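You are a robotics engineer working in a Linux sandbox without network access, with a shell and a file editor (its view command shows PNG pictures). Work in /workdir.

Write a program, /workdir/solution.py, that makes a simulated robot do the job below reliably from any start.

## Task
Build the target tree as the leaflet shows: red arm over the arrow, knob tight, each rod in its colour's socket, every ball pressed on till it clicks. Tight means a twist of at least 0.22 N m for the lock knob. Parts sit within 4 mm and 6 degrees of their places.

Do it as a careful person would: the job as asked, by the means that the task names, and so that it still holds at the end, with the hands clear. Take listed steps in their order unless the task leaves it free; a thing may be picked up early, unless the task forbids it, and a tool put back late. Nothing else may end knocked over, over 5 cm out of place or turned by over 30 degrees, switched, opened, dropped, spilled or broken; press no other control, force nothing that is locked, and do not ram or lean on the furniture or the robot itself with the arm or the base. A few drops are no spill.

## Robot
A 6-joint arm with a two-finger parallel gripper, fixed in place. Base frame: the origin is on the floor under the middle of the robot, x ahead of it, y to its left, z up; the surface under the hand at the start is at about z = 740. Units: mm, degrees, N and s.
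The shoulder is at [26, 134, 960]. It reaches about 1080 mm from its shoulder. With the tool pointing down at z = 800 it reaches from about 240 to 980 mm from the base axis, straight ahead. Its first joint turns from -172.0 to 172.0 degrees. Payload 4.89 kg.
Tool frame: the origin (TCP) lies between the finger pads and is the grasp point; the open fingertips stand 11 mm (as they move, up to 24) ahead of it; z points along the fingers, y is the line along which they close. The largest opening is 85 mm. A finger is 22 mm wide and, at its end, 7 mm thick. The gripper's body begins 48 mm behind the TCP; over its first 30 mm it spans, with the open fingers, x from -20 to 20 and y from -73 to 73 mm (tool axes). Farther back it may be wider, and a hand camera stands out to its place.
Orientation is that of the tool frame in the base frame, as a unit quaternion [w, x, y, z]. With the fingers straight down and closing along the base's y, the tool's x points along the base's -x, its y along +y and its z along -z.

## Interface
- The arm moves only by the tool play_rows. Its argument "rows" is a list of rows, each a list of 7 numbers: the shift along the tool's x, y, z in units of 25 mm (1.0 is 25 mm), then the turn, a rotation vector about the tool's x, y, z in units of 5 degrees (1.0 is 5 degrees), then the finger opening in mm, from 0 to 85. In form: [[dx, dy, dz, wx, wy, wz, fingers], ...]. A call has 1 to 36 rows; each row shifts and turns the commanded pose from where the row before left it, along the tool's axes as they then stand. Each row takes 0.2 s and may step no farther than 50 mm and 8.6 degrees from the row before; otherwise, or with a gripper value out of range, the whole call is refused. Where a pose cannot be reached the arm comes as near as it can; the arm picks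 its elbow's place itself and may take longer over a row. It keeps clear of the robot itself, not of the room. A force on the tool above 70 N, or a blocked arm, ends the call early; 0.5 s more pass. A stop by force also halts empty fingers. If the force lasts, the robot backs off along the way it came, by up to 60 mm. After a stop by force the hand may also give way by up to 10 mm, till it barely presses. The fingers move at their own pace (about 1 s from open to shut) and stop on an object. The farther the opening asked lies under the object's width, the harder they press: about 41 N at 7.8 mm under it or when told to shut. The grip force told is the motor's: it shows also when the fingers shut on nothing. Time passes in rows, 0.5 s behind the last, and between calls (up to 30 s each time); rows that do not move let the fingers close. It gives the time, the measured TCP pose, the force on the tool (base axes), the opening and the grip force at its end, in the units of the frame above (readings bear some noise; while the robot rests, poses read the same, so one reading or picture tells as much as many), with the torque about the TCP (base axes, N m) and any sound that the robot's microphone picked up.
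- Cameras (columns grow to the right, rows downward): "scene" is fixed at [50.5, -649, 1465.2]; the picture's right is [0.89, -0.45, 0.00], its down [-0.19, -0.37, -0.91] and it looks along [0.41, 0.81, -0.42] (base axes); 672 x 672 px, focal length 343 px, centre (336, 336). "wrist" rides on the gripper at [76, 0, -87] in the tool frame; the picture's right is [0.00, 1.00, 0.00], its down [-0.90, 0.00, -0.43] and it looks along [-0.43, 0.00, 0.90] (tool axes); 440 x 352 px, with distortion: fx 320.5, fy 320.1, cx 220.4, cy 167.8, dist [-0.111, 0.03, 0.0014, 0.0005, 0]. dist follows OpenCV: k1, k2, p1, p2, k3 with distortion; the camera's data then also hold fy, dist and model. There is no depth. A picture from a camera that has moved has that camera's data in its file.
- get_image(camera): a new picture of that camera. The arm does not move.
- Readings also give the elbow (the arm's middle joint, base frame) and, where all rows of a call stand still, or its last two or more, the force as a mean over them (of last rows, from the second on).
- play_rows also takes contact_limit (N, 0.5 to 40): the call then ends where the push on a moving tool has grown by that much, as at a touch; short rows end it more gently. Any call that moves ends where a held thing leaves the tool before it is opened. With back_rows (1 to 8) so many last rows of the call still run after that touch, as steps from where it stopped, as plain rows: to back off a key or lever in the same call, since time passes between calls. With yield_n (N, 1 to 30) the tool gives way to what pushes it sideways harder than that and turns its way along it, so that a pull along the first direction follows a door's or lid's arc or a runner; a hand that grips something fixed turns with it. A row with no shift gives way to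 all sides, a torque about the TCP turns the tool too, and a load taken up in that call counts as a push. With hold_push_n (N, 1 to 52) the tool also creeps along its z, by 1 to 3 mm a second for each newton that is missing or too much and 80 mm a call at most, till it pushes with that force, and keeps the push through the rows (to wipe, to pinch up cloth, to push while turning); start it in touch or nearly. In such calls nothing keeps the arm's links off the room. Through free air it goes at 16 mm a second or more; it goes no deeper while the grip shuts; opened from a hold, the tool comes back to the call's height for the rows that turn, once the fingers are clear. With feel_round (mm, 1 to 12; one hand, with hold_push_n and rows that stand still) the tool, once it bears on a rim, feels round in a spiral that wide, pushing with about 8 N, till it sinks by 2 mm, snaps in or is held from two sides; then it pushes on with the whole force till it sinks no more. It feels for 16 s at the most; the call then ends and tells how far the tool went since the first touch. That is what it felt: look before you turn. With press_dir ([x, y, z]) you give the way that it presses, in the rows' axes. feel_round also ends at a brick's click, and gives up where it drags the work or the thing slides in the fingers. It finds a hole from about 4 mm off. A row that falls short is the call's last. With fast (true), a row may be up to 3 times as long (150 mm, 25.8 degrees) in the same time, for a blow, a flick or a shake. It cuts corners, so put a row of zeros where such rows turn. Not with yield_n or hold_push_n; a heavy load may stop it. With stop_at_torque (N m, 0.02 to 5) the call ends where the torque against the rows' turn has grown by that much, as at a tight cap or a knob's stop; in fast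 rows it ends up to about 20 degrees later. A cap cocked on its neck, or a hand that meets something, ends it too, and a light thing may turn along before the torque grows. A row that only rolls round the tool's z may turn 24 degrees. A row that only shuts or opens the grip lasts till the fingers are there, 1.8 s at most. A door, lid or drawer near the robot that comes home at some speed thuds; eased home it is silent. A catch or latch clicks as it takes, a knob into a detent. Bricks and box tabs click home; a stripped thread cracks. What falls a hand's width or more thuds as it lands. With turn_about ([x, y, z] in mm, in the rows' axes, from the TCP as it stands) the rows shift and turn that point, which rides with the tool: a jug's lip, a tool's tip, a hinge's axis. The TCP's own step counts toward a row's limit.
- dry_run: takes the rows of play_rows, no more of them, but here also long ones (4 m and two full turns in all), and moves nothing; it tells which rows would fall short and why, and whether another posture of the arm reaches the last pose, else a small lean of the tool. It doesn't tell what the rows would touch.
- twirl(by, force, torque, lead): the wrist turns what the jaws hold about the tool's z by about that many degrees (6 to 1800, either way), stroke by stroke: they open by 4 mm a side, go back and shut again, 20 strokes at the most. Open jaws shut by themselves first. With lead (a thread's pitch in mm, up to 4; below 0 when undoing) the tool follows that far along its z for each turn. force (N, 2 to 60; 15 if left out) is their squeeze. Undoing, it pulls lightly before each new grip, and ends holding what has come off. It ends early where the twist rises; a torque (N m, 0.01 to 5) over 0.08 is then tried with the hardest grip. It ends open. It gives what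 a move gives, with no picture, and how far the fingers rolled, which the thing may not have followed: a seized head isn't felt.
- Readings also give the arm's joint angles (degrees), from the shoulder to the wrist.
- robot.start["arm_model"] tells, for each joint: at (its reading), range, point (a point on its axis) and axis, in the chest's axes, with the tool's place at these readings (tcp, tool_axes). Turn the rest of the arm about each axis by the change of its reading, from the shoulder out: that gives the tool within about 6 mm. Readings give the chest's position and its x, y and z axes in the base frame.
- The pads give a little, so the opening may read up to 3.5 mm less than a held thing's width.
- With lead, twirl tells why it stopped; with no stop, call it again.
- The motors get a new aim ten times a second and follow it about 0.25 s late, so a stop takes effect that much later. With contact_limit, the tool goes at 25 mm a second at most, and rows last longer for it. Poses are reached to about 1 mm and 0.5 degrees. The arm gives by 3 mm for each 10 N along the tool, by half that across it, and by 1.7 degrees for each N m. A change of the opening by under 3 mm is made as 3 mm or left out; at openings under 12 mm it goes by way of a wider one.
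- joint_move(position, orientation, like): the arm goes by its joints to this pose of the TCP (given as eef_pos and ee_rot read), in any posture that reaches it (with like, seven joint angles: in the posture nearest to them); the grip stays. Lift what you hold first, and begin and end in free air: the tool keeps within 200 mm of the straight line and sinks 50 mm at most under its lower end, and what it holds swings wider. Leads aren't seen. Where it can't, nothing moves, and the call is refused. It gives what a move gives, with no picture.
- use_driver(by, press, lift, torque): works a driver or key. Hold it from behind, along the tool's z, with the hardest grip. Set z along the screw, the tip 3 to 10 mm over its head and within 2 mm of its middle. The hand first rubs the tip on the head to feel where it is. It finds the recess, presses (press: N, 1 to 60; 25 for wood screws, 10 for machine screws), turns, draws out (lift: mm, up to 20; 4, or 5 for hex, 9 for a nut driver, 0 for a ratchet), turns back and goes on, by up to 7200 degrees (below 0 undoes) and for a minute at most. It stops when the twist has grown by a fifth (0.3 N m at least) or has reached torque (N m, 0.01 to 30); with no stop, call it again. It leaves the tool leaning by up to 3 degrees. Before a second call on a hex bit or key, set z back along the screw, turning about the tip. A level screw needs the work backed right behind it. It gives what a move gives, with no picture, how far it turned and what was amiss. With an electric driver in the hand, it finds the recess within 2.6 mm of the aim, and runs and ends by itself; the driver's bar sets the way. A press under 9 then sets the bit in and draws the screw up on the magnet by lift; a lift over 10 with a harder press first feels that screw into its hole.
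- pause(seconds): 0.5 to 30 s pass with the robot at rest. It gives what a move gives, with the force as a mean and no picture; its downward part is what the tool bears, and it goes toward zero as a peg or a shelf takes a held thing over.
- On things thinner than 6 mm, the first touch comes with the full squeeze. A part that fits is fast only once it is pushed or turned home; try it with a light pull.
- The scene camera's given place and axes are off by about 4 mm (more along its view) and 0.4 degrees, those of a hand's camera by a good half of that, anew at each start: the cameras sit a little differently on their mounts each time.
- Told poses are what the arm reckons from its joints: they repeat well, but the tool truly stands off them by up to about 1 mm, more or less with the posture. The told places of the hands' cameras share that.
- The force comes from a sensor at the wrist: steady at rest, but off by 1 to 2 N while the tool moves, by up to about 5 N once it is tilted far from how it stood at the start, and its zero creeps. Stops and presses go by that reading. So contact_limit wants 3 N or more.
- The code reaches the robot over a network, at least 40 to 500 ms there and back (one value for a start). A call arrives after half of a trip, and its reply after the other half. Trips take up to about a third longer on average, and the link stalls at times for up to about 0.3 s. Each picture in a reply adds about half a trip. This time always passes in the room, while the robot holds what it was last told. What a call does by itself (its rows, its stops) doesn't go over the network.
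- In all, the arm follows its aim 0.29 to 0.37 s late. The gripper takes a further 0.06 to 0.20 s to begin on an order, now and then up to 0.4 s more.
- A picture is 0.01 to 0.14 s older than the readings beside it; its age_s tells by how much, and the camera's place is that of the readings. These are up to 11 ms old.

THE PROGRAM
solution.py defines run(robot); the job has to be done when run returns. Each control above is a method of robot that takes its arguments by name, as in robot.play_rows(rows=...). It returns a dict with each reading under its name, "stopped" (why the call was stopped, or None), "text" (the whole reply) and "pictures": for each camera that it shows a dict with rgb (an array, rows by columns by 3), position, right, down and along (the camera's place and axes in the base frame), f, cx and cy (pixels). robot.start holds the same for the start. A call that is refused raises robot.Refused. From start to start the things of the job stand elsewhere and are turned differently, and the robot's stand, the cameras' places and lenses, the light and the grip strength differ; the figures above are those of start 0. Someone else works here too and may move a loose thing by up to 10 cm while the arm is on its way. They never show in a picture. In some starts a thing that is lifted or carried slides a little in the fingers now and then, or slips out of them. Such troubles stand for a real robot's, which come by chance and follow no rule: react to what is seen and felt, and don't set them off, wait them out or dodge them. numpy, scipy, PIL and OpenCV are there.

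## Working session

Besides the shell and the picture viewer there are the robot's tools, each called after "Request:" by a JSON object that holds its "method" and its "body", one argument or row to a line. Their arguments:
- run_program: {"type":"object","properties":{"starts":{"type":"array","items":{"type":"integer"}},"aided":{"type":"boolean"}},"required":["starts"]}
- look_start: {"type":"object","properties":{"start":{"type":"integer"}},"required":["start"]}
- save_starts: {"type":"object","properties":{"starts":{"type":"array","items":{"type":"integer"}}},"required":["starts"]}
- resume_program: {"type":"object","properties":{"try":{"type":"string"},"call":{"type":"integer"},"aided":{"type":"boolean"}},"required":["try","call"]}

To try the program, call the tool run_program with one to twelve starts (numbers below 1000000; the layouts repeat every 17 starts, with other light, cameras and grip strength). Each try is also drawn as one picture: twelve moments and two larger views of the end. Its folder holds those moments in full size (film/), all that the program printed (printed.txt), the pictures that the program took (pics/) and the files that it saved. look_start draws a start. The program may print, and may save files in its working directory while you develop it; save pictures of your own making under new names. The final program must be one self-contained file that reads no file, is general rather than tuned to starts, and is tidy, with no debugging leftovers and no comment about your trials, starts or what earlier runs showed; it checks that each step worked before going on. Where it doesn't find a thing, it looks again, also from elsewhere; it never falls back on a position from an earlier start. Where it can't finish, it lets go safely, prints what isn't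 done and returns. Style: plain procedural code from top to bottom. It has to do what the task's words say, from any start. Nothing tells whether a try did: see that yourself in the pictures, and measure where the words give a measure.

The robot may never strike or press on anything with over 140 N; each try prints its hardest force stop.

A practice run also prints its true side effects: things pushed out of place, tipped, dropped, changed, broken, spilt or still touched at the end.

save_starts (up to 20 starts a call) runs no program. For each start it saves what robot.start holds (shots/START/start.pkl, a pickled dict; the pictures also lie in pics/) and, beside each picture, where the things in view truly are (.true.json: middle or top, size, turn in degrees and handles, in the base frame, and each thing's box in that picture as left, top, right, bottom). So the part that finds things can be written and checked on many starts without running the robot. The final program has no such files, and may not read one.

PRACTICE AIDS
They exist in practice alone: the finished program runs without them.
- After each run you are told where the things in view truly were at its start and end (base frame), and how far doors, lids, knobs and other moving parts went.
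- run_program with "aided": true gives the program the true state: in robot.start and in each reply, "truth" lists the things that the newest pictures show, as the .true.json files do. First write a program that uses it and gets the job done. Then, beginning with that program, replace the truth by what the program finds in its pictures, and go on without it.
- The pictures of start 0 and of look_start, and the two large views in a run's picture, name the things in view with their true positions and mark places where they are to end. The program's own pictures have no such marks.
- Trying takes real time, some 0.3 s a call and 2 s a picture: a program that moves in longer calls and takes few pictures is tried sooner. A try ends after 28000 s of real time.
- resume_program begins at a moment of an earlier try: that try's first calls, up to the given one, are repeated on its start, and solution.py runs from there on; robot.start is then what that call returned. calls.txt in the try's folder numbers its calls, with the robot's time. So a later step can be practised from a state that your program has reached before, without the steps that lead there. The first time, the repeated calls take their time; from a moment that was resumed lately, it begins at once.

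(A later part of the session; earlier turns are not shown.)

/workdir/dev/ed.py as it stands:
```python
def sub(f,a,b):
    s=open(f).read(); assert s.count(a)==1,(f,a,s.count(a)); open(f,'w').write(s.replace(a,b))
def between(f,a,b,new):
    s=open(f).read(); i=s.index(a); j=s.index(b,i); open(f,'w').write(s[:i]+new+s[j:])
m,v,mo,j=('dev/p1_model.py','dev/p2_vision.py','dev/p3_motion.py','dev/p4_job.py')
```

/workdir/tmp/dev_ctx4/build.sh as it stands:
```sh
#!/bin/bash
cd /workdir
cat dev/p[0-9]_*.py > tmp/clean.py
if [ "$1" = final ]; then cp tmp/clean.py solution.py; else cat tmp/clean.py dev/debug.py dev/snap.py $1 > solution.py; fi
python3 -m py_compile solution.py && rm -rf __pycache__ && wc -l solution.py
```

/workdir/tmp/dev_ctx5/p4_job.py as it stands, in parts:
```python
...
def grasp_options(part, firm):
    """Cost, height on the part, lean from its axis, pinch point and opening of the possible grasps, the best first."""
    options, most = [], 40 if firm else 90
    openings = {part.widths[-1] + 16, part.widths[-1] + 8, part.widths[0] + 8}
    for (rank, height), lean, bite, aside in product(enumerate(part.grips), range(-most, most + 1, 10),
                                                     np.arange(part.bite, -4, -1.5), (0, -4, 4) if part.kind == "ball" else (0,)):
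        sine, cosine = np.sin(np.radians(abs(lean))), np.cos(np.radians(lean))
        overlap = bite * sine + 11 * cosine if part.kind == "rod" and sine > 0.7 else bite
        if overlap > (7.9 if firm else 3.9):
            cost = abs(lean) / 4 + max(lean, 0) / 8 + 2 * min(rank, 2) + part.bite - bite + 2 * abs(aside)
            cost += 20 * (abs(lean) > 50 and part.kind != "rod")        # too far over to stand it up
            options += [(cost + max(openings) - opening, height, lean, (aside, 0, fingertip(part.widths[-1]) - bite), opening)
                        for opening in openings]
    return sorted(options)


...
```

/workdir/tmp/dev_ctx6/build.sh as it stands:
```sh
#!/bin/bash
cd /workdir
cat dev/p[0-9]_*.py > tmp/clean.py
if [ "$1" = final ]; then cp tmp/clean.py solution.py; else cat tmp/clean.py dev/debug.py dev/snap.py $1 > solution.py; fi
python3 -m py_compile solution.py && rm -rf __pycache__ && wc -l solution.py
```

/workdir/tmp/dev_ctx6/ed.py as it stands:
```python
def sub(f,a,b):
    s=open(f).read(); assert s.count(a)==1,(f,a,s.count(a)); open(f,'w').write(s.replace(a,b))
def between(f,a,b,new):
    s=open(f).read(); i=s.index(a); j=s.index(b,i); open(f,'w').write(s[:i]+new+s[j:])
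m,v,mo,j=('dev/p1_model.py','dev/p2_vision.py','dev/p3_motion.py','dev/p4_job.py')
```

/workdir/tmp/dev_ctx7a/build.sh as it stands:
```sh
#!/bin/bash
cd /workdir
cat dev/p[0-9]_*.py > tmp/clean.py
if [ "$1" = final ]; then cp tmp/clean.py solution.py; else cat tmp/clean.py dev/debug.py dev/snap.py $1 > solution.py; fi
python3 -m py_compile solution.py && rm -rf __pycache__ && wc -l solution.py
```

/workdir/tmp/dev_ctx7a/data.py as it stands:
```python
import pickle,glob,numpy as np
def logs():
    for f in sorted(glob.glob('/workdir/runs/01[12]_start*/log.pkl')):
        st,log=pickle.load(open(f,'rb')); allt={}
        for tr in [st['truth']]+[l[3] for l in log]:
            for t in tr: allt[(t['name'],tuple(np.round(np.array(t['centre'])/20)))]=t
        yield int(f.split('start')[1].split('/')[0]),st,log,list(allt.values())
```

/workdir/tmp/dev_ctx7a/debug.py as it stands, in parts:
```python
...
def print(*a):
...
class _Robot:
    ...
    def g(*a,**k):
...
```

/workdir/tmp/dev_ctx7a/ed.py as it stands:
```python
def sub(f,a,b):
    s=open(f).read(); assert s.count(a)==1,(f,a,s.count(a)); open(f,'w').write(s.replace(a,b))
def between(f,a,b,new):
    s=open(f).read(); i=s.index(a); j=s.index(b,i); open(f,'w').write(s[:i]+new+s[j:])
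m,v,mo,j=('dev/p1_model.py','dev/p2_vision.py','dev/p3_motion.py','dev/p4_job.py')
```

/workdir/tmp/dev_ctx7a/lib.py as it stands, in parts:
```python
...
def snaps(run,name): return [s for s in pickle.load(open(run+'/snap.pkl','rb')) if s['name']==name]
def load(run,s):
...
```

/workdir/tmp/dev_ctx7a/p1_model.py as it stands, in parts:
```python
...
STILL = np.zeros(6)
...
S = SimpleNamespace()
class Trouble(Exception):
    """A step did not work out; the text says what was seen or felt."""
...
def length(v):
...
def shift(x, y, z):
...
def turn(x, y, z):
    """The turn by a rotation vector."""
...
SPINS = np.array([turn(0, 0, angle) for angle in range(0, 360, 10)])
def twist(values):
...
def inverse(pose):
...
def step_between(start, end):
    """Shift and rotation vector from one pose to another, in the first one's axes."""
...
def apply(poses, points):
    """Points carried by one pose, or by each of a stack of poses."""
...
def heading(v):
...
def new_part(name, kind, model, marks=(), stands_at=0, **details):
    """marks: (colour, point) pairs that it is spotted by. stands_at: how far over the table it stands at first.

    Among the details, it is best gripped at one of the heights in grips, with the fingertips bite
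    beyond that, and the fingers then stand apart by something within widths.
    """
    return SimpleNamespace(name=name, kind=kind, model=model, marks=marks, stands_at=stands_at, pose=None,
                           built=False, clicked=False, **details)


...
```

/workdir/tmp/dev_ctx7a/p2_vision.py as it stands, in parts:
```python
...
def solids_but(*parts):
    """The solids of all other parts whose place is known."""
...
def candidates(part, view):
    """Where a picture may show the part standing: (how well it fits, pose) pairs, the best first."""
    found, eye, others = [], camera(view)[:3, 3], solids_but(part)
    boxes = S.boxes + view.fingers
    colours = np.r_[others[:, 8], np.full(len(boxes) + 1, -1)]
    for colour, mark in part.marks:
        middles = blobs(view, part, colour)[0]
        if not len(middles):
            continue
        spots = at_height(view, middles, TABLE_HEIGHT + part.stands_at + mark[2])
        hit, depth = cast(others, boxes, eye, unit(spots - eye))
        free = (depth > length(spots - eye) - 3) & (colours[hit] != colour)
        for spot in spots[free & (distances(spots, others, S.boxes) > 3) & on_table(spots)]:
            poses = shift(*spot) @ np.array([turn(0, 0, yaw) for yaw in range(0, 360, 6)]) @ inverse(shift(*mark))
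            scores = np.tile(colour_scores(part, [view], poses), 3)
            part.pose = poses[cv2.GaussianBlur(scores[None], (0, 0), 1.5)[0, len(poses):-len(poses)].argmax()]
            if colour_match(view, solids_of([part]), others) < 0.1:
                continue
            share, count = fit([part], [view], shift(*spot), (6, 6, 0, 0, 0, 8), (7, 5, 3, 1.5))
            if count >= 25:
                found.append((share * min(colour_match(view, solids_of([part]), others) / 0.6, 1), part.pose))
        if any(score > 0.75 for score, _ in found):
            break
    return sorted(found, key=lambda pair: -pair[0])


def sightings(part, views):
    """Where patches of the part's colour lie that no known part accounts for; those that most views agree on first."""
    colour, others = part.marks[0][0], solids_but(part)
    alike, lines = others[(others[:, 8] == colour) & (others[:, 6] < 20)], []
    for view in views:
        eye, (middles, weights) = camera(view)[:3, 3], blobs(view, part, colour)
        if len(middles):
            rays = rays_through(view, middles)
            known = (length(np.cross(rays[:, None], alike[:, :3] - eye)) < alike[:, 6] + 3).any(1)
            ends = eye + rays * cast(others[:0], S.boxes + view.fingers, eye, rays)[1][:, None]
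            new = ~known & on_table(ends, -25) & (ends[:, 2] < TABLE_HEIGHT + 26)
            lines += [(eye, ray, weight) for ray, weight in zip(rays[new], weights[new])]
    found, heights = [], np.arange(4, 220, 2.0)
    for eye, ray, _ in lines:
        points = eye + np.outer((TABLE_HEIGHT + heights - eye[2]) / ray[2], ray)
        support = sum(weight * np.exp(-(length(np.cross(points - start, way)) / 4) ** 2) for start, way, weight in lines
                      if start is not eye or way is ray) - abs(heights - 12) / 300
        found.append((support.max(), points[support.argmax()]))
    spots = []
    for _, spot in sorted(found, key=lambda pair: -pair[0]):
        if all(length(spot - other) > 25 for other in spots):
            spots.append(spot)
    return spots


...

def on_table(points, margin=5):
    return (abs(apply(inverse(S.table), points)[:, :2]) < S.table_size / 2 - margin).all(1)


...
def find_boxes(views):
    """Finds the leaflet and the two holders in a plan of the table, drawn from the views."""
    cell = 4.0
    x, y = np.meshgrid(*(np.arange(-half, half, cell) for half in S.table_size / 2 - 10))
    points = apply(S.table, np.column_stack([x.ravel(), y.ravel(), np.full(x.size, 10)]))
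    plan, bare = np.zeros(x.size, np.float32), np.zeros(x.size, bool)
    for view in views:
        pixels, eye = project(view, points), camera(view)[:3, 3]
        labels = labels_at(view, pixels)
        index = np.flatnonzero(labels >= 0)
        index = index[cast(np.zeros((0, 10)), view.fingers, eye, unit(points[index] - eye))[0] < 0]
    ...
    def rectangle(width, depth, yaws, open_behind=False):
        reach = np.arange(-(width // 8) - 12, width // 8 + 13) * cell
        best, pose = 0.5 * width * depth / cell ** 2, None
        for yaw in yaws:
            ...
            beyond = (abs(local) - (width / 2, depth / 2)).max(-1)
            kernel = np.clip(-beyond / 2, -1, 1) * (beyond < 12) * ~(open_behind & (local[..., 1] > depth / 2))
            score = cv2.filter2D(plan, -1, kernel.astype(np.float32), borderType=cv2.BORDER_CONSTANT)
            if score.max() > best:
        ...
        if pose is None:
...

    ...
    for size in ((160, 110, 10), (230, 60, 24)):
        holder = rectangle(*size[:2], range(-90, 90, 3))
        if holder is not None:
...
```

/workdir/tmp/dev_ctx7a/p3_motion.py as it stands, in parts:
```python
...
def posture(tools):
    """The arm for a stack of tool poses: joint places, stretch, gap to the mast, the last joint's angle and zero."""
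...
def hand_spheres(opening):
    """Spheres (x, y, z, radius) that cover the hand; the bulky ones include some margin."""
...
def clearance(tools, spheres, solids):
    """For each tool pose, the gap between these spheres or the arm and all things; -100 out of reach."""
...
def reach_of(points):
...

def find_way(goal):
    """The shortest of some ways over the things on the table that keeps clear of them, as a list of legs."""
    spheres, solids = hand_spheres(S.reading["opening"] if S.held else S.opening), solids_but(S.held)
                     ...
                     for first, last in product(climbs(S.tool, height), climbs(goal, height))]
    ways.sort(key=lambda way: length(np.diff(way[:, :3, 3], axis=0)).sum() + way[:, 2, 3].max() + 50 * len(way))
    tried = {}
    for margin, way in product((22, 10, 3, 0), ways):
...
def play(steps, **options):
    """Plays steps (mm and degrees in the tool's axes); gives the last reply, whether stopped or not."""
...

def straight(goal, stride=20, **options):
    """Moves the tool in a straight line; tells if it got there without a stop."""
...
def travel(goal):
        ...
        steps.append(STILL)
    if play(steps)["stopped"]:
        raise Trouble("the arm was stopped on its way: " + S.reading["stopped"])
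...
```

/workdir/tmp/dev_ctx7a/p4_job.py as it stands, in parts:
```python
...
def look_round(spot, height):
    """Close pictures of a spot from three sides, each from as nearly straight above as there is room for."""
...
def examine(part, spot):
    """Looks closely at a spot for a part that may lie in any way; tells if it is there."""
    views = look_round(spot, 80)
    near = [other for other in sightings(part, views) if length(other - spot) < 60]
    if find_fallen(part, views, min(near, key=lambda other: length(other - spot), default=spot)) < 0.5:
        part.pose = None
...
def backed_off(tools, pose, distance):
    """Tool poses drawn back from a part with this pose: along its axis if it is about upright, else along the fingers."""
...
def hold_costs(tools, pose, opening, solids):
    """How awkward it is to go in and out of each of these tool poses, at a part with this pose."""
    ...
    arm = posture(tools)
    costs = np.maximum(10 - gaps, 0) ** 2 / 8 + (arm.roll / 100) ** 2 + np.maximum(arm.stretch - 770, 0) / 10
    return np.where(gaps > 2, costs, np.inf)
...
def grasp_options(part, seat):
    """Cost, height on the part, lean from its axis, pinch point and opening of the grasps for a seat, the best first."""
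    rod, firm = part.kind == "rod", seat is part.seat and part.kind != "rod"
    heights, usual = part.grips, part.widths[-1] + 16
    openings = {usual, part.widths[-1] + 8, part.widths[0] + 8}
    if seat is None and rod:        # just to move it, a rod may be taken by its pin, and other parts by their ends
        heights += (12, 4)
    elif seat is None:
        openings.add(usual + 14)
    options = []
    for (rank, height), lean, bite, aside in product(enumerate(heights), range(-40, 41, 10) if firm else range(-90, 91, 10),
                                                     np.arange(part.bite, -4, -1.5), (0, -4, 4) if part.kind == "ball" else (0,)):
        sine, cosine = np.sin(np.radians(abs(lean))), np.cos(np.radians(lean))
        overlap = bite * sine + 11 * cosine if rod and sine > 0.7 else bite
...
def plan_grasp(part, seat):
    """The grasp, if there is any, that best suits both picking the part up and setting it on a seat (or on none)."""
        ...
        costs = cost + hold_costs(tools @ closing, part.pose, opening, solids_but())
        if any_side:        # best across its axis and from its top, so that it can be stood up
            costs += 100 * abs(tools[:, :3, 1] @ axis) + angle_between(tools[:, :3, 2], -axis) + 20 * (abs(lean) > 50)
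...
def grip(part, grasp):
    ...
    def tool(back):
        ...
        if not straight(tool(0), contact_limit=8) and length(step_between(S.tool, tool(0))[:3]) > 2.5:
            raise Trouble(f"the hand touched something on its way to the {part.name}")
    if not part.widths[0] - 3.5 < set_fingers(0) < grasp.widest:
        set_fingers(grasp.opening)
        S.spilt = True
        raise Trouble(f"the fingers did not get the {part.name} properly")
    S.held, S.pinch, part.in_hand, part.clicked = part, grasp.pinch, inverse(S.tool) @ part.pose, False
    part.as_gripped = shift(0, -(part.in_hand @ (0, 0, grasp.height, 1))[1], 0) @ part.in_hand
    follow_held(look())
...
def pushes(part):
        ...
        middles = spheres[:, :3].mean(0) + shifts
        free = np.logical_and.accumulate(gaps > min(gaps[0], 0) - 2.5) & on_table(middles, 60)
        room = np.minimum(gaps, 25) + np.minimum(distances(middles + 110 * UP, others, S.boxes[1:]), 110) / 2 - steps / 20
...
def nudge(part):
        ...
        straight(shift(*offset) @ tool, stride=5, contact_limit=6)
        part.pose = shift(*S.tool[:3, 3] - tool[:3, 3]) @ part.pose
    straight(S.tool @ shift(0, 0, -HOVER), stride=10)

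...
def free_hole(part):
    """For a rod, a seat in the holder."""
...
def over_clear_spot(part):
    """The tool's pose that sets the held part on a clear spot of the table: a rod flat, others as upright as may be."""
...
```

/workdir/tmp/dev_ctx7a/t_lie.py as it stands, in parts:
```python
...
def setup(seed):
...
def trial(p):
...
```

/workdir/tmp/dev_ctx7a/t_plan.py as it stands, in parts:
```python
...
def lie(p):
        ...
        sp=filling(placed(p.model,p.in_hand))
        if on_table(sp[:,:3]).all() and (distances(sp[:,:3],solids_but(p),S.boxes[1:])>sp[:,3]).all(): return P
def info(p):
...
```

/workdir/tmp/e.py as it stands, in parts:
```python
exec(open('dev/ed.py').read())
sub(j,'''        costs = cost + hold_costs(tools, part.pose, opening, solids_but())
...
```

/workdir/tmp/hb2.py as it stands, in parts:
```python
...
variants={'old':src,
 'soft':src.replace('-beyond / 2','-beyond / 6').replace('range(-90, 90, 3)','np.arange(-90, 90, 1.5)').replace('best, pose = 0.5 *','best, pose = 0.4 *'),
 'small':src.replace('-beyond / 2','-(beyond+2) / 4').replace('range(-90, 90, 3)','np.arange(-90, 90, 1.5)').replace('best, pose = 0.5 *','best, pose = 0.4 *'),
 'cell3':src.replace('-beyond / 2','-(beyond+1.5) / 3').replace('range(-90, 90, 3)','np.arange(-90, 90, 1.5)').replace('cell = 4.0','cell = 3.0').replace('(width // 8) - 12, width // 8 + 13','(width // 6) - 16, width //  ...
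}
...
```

```bash
cd /workdir && python3 - <<'EOF'
exec(open('dev/ed.py').read())
sub(v,'cell = 4.0','cell = 3.0')
sub(v,'reach = np.arange(-(width // 8) - 12, width // 8 + 13) * cell','reach = np.arange(-(width // 6) - 16, width // 6 + 17) * cell')
sub(v,'np.clip(-beyond / 2, -1, 1)','np.clip(-0.5 - beyond / cell, -1, 1)')
sub(v,'range(-90, 90, 3)','np.arange(-90, 90, 1.5)')
sub(v,'''def on_table(points, margin=5):
    return (abs(apply(inverse(S.table), points)[:, :2]) < S.table_size / 2 - margin).all(1)
''','''def from_edge(points):
    """How far inside the table's edge each point is."""
    return (S.table_size / 2 - abs(apply(inverse(S.table), points)[:, :2])).min(1)
''')
sub(v,'& on_table(spots)]','& (from_edge(spots) > 5)]')
sub(v,'on_table(ends, -25)','(from_edge(ends) > -25)')
sub(j,'on_table(middles, 60)','(from_edge(middles) > 60)')
sub(mo,'''    ways.sort(key=lambda way: length(np.diff(way[:, :3, 3], axis=0)).sum() + way[:, 2, 3].max() + 50 * len(way))
''','''    ways.sort(key=lambda way: effort(way[:, :3, 3]))
''')
sub(mo,'''def find_way(goal):''','''def effort(corners):
    """A way is best short, low and straight, and with a part in the hand also far from the table's edge."""
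    risk = 4 * max(200 - from_edge(corners).min(), 0) if S.held else 0
    return length(np.diff(corners, axis=0)).sum() + corners[:, 2].max() + 50 * len(corners) + risk


def find_way(goal):''')
sub(mo,'"""The shortest of some ways','"""The best of some ways')
between(mo,'def straight(goal','''    if play(steps)["stopped"]:''','''def strides(start, end, stride, angle):
    """Equal steps from one pose to another, none longer than a stride or turning farther than an angle."""
    step = step_between(start, end)
    count = int(max(length(step[:3]) / stride, length(step[3:]) / angle)) + 1
    poses = [start @ twist(step * k / count) for k in range(count + 1)]
    return [step_between(a, b) for a, b in zip(poses, poses[1:])]


def straight(goal, stride=20, **options):
    """Moves the tool in a straight line; tells if it got there without a stop."""
    return not play(strides(S.tool, goal, stride, 6), **options)["stopped"]


def travel(goal):
    """Takes the hand to a pose through free air; slowly with a part, which would roll far if it fell at speed."""
    steps, last = [], S.tool
    for leg in find_way(goal):
        for pose in leg:
            steps += strides(last, pose, 14 if S.held else 48, 8.5)
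            last = pose
        steps.append(STILL)
''')
sub(j,'''default=spot)) < 0.5:''','''default=spot)) < least:''')
sub(j,'''    views = look_round(spot, 80)
''','''    views, least = look_round(spot, 80), 0.65 if part.kind == "ball" else 0.5
''')
sub(j,'''        if any_side:        # best across''','''        if part.leeway:
            costs += hold_costs(tools @ closing, part.pose, opening + 2 * part.leeway, solids_but())
        if any_side:        # best across''')
sub(j,'''> 2.5:
            raise Trouble(f"the hand touched something on its way to the {part.name}")
''','''> 2.5:
            part.leeway += 4
            raise Trouble(f"the hand touched something on its way to the {part.name}")
''')
sub(j,'''    S.held, S.pinch, part.in_hand, part.clicked = part, grasp.pinch, inverse(S.tool) @ part.pose, False
''','''    S.held, S.pinch, part.in_hand = part, grasp.pinch, inverse(S.tool) @ part.pose
    part.clicked, part.leeway = False, 0
''')
sub(j,'''        part.pose = shift(*S.tool[:3, 3] - tool[:3, 3]) @ part.pose
''','''        part.pose, part.leeway = shift(*S.tool[:3, 3] - tool[:3, 3]) @ part.pose, 0
''')
sub(m,'''built=False, clicked=False, **details)''','''built=False, clicked=False, leeway=0, **details)''')
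sub(m,'''    beyond that, and the fingers then stand apart by something within widths.
''','''    beyond that, and the fingers then stand apart by something within widths. leeway is the extra
    room that the fingers need beside it once they have touched something there.
''')
EOF
grep -n "on_table" dev/*.py tmp/*.py | cut -c1-80; sed -i 's/on_table(sp\[:,:3\]).all()/(from_edge(sp[:,:3])>5).all()/' dev/t_plan.py dev/t_lie.py; n=$(grep -n "cannot be gripped or pushed" runs/022_start74/debug.txt | head -1 | cut -d: -f1); sed -n "$((n-14)),$((n))p" runs/022_start74/debug.txt | cut -c1-200; cat dev/t_nudge.py; cat tmp/b.py
```

```text
dev/t_plan.py:9:        if on_table(sp[:,:3]).all() and (distances(sp[:,:3],soli
tmp/clean.py:520:        for spot in spots[free & (distances(spots, others, S.bo
tmp/clean.py:544:            new = ~known & on_table(ends, -25) & (ends[:, 2] < 
tmp/clean.py:586:def on_table(points, margin=5):
tmp/clean.py:1158:        free = np.logical_and.accumulate(gaps > min(gaps[0], 0
    find_fallen 2.7s ('0.81', array([905.3, 285.7, 774. ]), 'err[ 2.1 -0.1 -0.7] tilt 113.7/114')
  #334 travel 22  t 766.8 [889.3, 280.0, 872.8] F [-1.0, -0.2, -1.1] o 85.1  
  #336 travel 16  t 770.9 [903.3, 285.6, 854.2] F [-1.2, -0.1, -0.8] o 85.1  
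  #338 travel 12  t 774.2 [889.3, 280.4, 873.7] F [-1.4, -0.1, -1.7] o 85.1  
SIGHTINGS blue rod
    sightings 0.0s [[905.0, 286.0, 774.0]]
FIND_FALLEN blue rod
    find_fallen 2.5s ('0.78', array([904.9, 285.8, 774. ]), 'err[ 1.6 -0.3 -0. ] tilt 113.7/114')
PLAN_GRASP blue rod
    plan_grasp 5.6s None
PLAN_GRASP blue rod
    plan_grasp 11.8s None
PLAN_GRASP blue rod
    plan_grasp 9.6s None
PRINT the blue rod cannot be gripped or pushed where it is
exec(open('/workdir/dev/lib.py').read())
for r in sys.argv[1:]:
    run='/workdir/runs/'+r.replace('_','_start'); t=open(run+'/debug.txt').read(); import re
    n=int(re.findall(r'#(\d+) travel',t[:t.index('cannot be gripped')])[-1])+1
    s=[s for s in snaps(run,'plan_grasp') if s['n']==n][-1]; (part,_),_=load(run,s)
    for k in range(3):
        t0=time.time()
        try: tool,off=plan_nudge(part)
        except Trouble as e: print(r,e,len(pushes(part)),'%.1fs'%(time.time()-t0)); break
        dt=time.time()-t0; part.pose=shift(*off-8*unit(off))@part.pose
        g=free_hole(part) and plan_grasp(part,free_hole(part)) or plan_grasp(part,None)
        print(r,part.name,off.round(),tool[:3,3].round(),tool[:3,2].round(2),'y.d %.2f'%(tool[:3,1]@unit(off)),'%.1fs'%dt,'grasp' if g else 'NONE')
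        if g: break
exec(open('/workdir/dev/lib.py').read())
import re
ims=[]
for r in sys.argv[1:]:
    run='/workdir/runs/'+r.replace('_','_start'); t=open(run+'/debug.txt').read(); n=int(re.findall(r'#(\d+) travel',t[:t.index('cannot be gripped')])[-1])+1
    ims+=[label(cv2.imdecode(runlog(run)[k-1][2]['pictures']['wrist']['rgb'],1).copy(),r+' #%d'%k) for k in (n-4,n-2,n)]
grid(ims,3)
```

```bash
cd /workdir && python3 tmp/b.py 022_74
```

```text
(no output)
```

View /workdir/tmp/m.png

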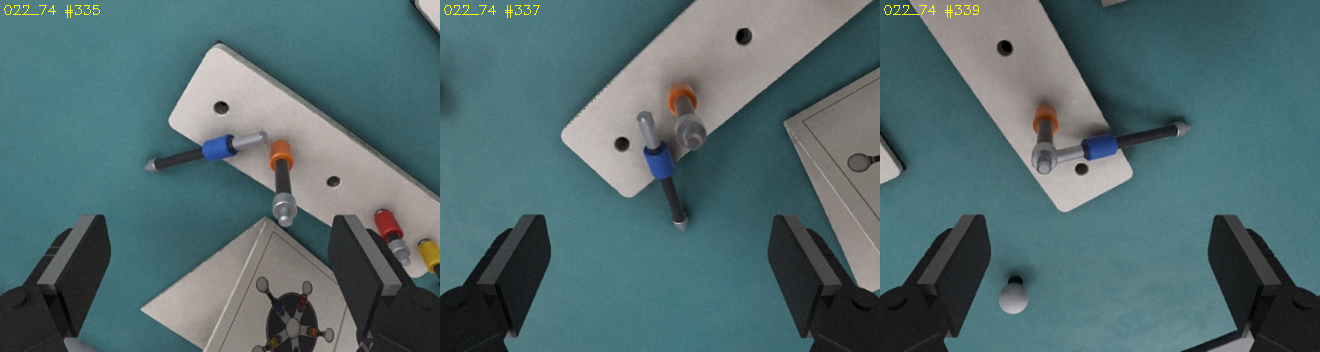

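```bash
cd /workdir && grep -n "PRINT" runs/022_start74/debug.txt | tail -12 | cut -c1-120; cat > tmp/g.py <<'EOF'
exec(open('/workdir/dev/lib.py').read())
run='/workdir/runs/022_start74'
s=[s for s in snaps(run,'plan_grasp') if s['args'][0].name=='blue rod'][-1]; (part,_),_=load(run,s); part.leeway=0
print(part.pose.round(2),[p.name for p in S.parts if not p.built],reach_of(part.pose[:3,3]))
frame=part.pose@turn(0,0,heading(part.pose[2,:2])); res=[]
for cost,height,lean,pinch,opening in grasp_options(part,None):
    if opening!=22: continue
    hold=shift(0,0,height)@turn(180,0,0)@turn(0,lean,0)@inverse(shift(*pinch)); tools=frame@SPINS@hold; tools=tools[tools[:,2,2]<-0.3]
    if not len(tools): continue
    G=np.array([clearance(backed_off(tools,part.pose,b),hand_spheres(opening),solids_but()) for b in (0,15,35,60,85)]); k=G.min(0).argmax()
    res.append((G.min(0)[k],height,lean,round(pinch[2],1),G[:,k].round(1),posture(tools).stretch[k].round(),tools[k][:3,2].round(2)))
res.sort(key=lambda r:-r[0])
for r in res[:8]: print(r)
EOF
OMP_NUM_THREADS=1 python3 tmp/g.py
```

```text
515:PRINT the blue rod cannot be gripped or pushed where it is
569:PRINT dropped
705:PRINT the blue rod cannot be gripped or pushed where it is
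742:PRINT the blue rod cannot be gripped or pushed where it is
796:PRINT dropped
877:PRINT the blue rod cannot be gripped or pushed where it is
914:PRINT the blue rod cannot be gripped or pushed where it is
949:PRINT the blue rod cannot be gripped or pushed where it is
986:PRINT the blue rod cannot be gripped or pushed where it is
1021:PRINT the blue rod cannot be gripped or pushed where it is
1058:PRINT the blue rod cannot be gripped or pushed where it is
1061:PRINT Not done: blue rod, ball for the red rod, ball for the yellow rod, ball for the orange rod, ball for the blue
[[ -0.36  -0.41   0.84 875.45]
 [ -0.17   0.91   0.38 272.62]
 [ -0.92  -0.01  -0.4  787.29]
 [  0.     0.     0.     1.  ]] ['blue rod', 'ball for the red rod', 'ball for the yellow rod', 'ball for the orange rod', 'ball for the blue rod', 'ball for the green rod'] 859.8185583282306
(np.float64(-100.0), 62.0, -50, np.float64(12.0), array([-100., -100., -100., -100., -100.]), np.float64(1090.0), array([-0.82, -0.37, -0.44]))
(np.float64(-100.0), 62.0, -50, np.float64(13.5), array([-100., -100., -100., -100., -100.]), np.float64(1092.0), array([-0.82, -0.37, -0.44]))
(np.float64(-100.0), 66.0, -50, np.float64(12.0), array([-100., -100., -100., -100., -100.]), np.float64(1094.0), array([-0.82, -0.37, -0.44]))
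(np.float64(-100.0), 62.0, -60, np.float64(12.0), array([-100., -100., -100., -100., -100.]), np.float64(1053.0), array([-0.73, -0.33, -0.59]))
(np.float64(-100.0), 62.0, -50, np.float64(15.0), array([-100., -100., -100., -100., -100.]), np.float64(1093.0), array([-0.82, -0.37, -0.44]))
(np.float64(-100.0), 66.0, -50, np.float64(13.5), array([-100., -100., -100., -100., -100.]), np.float64(1095.0), array([-0.82, -0.37, -0.44]))
(np.float64(-100.0), 4, -50, np.float64(12.0), array([-100., -100., -100., -100., -100.]), np.float64(1037.0), array([-0.82, -0.37, -0.44]))
(np.float64(-100.0), 12, -50, np.float64(12.0), array([-100., -100., -100., -100., -100.]), np.float64(1045.0), array([-0.82, -0.37, -0.44]))
```

```bash
cd /workdir && python3 - <<'EOF'
exec(open('dev/ed.py').read())
sub(j,'''    heights, usual = part.grips, part.widths[-1] + 16
''','''    heights, usual, most = part.grips, part.widths[-1] + 16, 40 if firm else 90
''')
sub(j,'''        heights += (12, 4)
''','''        heights, most = heights + (12, 4), 130
''')
sub(j,'''range(-40, 41, 10) if firm else range(-90, 91, 10),''','''range(-most, most + 1, 10),''')
sub(j,'''sine, cosine = np.sin(np.radians(abs(lean))), np.cos(np.radians(lean))''','''sine, cosine = abs(np.sin(np.radians(lean))), abs(np.cos(np.radians(lean)))''')
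EOF
cat >> tmp/g.py <<'EOF'
t=time.time(); g=plan_grasp(part,None); print(g and (g.height,g.pinch,g.opening,(part.pose@g.hold)[:3,2]),time.time()-t)
S.opening=g.opening; part.in_hand=inverse(g.hold); S.tool=backed_off(part.pose@g.hold,part.pose,40); S.held=part; S.reading={'opening':8}; part.pose=S.tool@part.in_hand
T=over_clear_spot(part); print(len(find_way(shift(0,0,25)@T)),(T@part.in_hand).round(2)); part.pose=T@part.in_hand; S.held=None; print(plan_grasp(part,part.seat) or plan_grasp(part,free_hole(part)))
EOF
OMP_NUM_THREADS=1 python3 tmp/g.py | tail -12; cat dev/t_lie.py
```

```text
(np.float64(7.553884909364719), 4, -130, np.float64(25.5), array([ 7.6, 16. , 33.7, 57.8, 82.3]), np.float64(683.0), array([ 0.26,  0.12, -0.96]))
(np.float64(7.365234848581263), 4, -120, np.float64(24.0), array([ 7.4, 15.1, 32.5, 56.5, 81. ]), np.float64(734.0), array([-0.  ,  0.32, -0.95]))
(np.float64(7.365234848581263), 4, 120, np.float64(24.0), array([ 7.4, 15.1, 32.5, 53.6, 63.8]), np.float64(718.0), array([ 0.24, -0.22, -0.95]))
(4, (0, 0, np.float64(11.964901474504458)), 30, array([-0.06, -0.03, -1.  ])) 2.652716875076294
3 [[  0.     0.98  -0.17 329.94]
 [  0.09  -0.17  -0.98 668.37]
 [ -1.    -0.01  -0.09 755.43]
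 [  0.     0.     0.     1.  ]]
namespace(hold=array([[ -0.64,  -0.01,   0.77, -18.36],
       [ -0.01,   1.  ,   0.01,  -0.19],
       [ -0.77,   0.  ,  -0.64,  77.4 ],
       [  0.  ,   0.  ,   0.  ,   1.  ]]), height=62.0, pinch=(0, 0, np.float64(23.964901474504458)), opening=30, widest=15.5)
# t_lie.py FROM TO [v]: one random lying part per seed; prints the failures
exec(open('/workdir/dev/t_plan.py').read().split("for s,st,log,tr in logs():")[0].replace("rng=np.random.default_rng(int(sys.argv[1])); LIE=int(sys.argv[1])>0","LIE=True"))
import os,copy
if not os.path.exists('/workdir/tmp/layouts.pkl'):
    L=[]
    for s,st,log,tr in logs():
        S.gain=None; S.hand_eye=HE[s]; S.held=None
        vs=[make_view(l[1],tool_of(l[2]),l[2]['opening']) for l in log if l[0]=='survey']
        find_table(st['pictures']['scene']); new_parts(); find_boxes(vs); TP,TB=truth_parts(tr); poses=[]
        for p in S.parts:
            t=[t for t in TP if t.name==p.name.replace('lock ','').split(' for')[0]][0]; TP=[q for q in TP if q is not t]; poses.append(t.pose)
        L.append((S.table,S.table_size,S.boxes,S.holder.pose,poses,tool_of(log[7][2])))
    pickle.dump(L,open('/workdir/tmp/layouts.pkl','wb'))
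L=pickle.load(open('/workdir/tmp/layouts.pkl','rb'))
def setup(seed):
    global rng
    rng=np.random.default_rng(seed); new_parts(); S.held=None; S.shoulder=np.array([60,0,960.]); S.hand_eye=np.eye(4)
    S.table,S.table_size,S.boxes,S.holder.pose,poses,S.tool=L[rng.integers(len(L))]; k=rng.integers(2,14); k0=k; k=13 if k>8 else k
    for i,(p,q) in enumerate(zip(S.parts,poses)): p.pose=q if i==0 or i>=k else place_of(p.seat); p.built=i<k
    p=S.parts[k]; p.pose=poses[k0]; p.pose=lie(p)
    if seed>=1000:
        d=turn(0,0,rng.random()*360)[:3,0] if p.kind=='ball' else unit(np.cross(p.pose[:3,2],UP)); sp=filling(placed(p.model,p.pose))
        for k in range(200):
            q=sp[:,:3]+k*d
            if (distances(q,solids_but(p),S.boxes[1:])<sp[:,3]+1).any(): p.pose=shift(*k*d)@p.pose; return p
        return setup(seed+100000)
    return p
def trial(p):
    o=''
    try:
        for k in range(5):
            if g:=plan_grasp(p,p.seat): break
            seat=free_hole(p)
            if seat and (g:=plan_grasp(p,seat)): o+='UP'+carry(p,seat,g)+'>'
            elif g:=plan_grasp(p,None):
                S.opening=g.opening; S.held=None; find_way(backed_off(p.pose@g.hold,p.pose,HOVER)); t1=angle_between(p.pose[:3,2],UP)
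                S.tool=backed_off(p.pose@g.hold,p.pose,40); p.in_hand=inverse(g.hold); S.held=p; p.pose=S.tool@p.in_hand; S.reading={'opening':p.widths[-1]}
                T=over_clear_spot(p); find_way(shift(0,0,25)@T); p.pose=T@p.in_hand; t2=angle_between(p.pose[:3,2],UP); S.held=None; S.tool=shift(0,0,60)@T
                if t2<16: p.pose=shift(*p.pose[:2,3],740)
                o+='MOVE%.0f-%.0f(l%.0f)>'%(t1,t2,lean(g))
            else:
                T,off=plan_nudge(p); S.opening=0; S.held=None; find_way(T@shift(0,0,-HOVER)); p.pose=shift(*off-8*unit(off))@p.pose; o+='NUDGE%.0f>'%length(off); S.tool=shift(*off)@T@shift(0,0,-HOVER)
        else: raise Trouble('LOOP'+info(p))
        return True,o+carry(p,p.seat,g)
    except Trouble as e: return False,o+str(e)
if __name__=='__main__' and len(sys.argv)>2:
    seeds=range(int(sys.argv[1]),int(sys.argv[2])) if sys.argv[1]!='s' else map(int,sys.argv[2:]); n=bad=0
    for seed in seeds:
        p=setup(seed); t=time.time(); ok,o=trial(p); n+=1
        if not ok and p.kind=='rod':
            p=setup(seed)
            for q in S.parts:
                if q.kind=='rod' and q is not p: q.pose=place_of(q.seat); q.built=True
            ok,o=trial(p)
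        n+=0; bad+=not ok
        if not ok or 'NUDGE' in o or sys.argv[1]=='s': print(seed,p.name,o,'%.0fs'%(time.time()-t),flush=True)
    print(bad,'of',n)
```

```bash
cd /workdir && (OMP_NUM_THREADS=1 timeout 500 python3 dev/t_lie.py 1000 1040 > tmp/l1.txt 2>&1 & OMP_NUM_THREADS=1 timeout 500 python3 dev/t_lie.py 0 60 > tmp/l2.txt 2>&1; wait); cut -c1-170 tmp/l1.txt tmp/l2.txt; dev/build.sh
```

```text
1016 green rod NUDGE158>MOVE91-90(l-110)>-50,b-2,c0,h77 108s
1023 orange rod NUDGE158>-50,b-3,c0,h47 30s
1029 ball for the green rod NUDGE38>the ball for the green rod cannot be gripped or pushed where it is 28s
1030 green rod the green rod cannot be gripped or pushed where it is 72s
40 ball for the green rod there is no room for the hand where it should go 0s
1 of 60
1616 solution.py
```

```bash
cd /workdir && cat > tmp/s40.py <<'EOF'
import sys; sys.argv=['x']
exec(open('/workdir/dev/t_lie.py').read())
_fw=find_way
def find_way(goal):
    sp=hand_spheres(S.reading["opening"] if S.held else S.opening); P=np.array([S.tool,goal]); a=posture(P)
    print('held',S.held and S.held.name,'hand',clearance(P,sp,solids_but(S.held)),'mast',a.to_mast,'roll',a.roll,'stretch',a.stretch,P[:,:3,3].round().tolist(),P[:,:3,2].round(2).tolist())
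    return _fw(goal)
p=setup(40); print(p.pose.round(2)); print(trial(p))
EOF
OMP_NUM_THREADS=1 python3 tmp/s40.py
```

```text
[[ -0.21   0.76  -0.62 490.2 ]
 [ -0.25  -0.65  -0.72 374.28]
 [ -0.95   0.     0.33 746.15]
 [  0.     0.     0.     1.  ]]
held None hand [ 150.33 -100.  ] mast [444.81 535.44] roll [ 22.54 149.52] stretch [777.2  199.54] [[234.0, 781.0, 1081.0], [431.0, 305.0, 816.0]] [[-0.0, 0.01, -1.0], [0.51, 0.59, -0.63]]
(False, 'there is no room for the hand where it should go')
```

```bash
cd /workdir && python3 - <<'EOF'
exec(open('dev/ed.py').read())
sub(j,'np.maximum(arm.stretch - 770, 0) / 10','np.maximum(abs(arm.stretch - 550) - 220, 0) / 10')
EOF
OMP_NUM_THREADS=1 python3 tmp/s40.py | tail -1; dev/build.sh
```

```text
(True, '-30,b9,c0')
1616 solution.py
```

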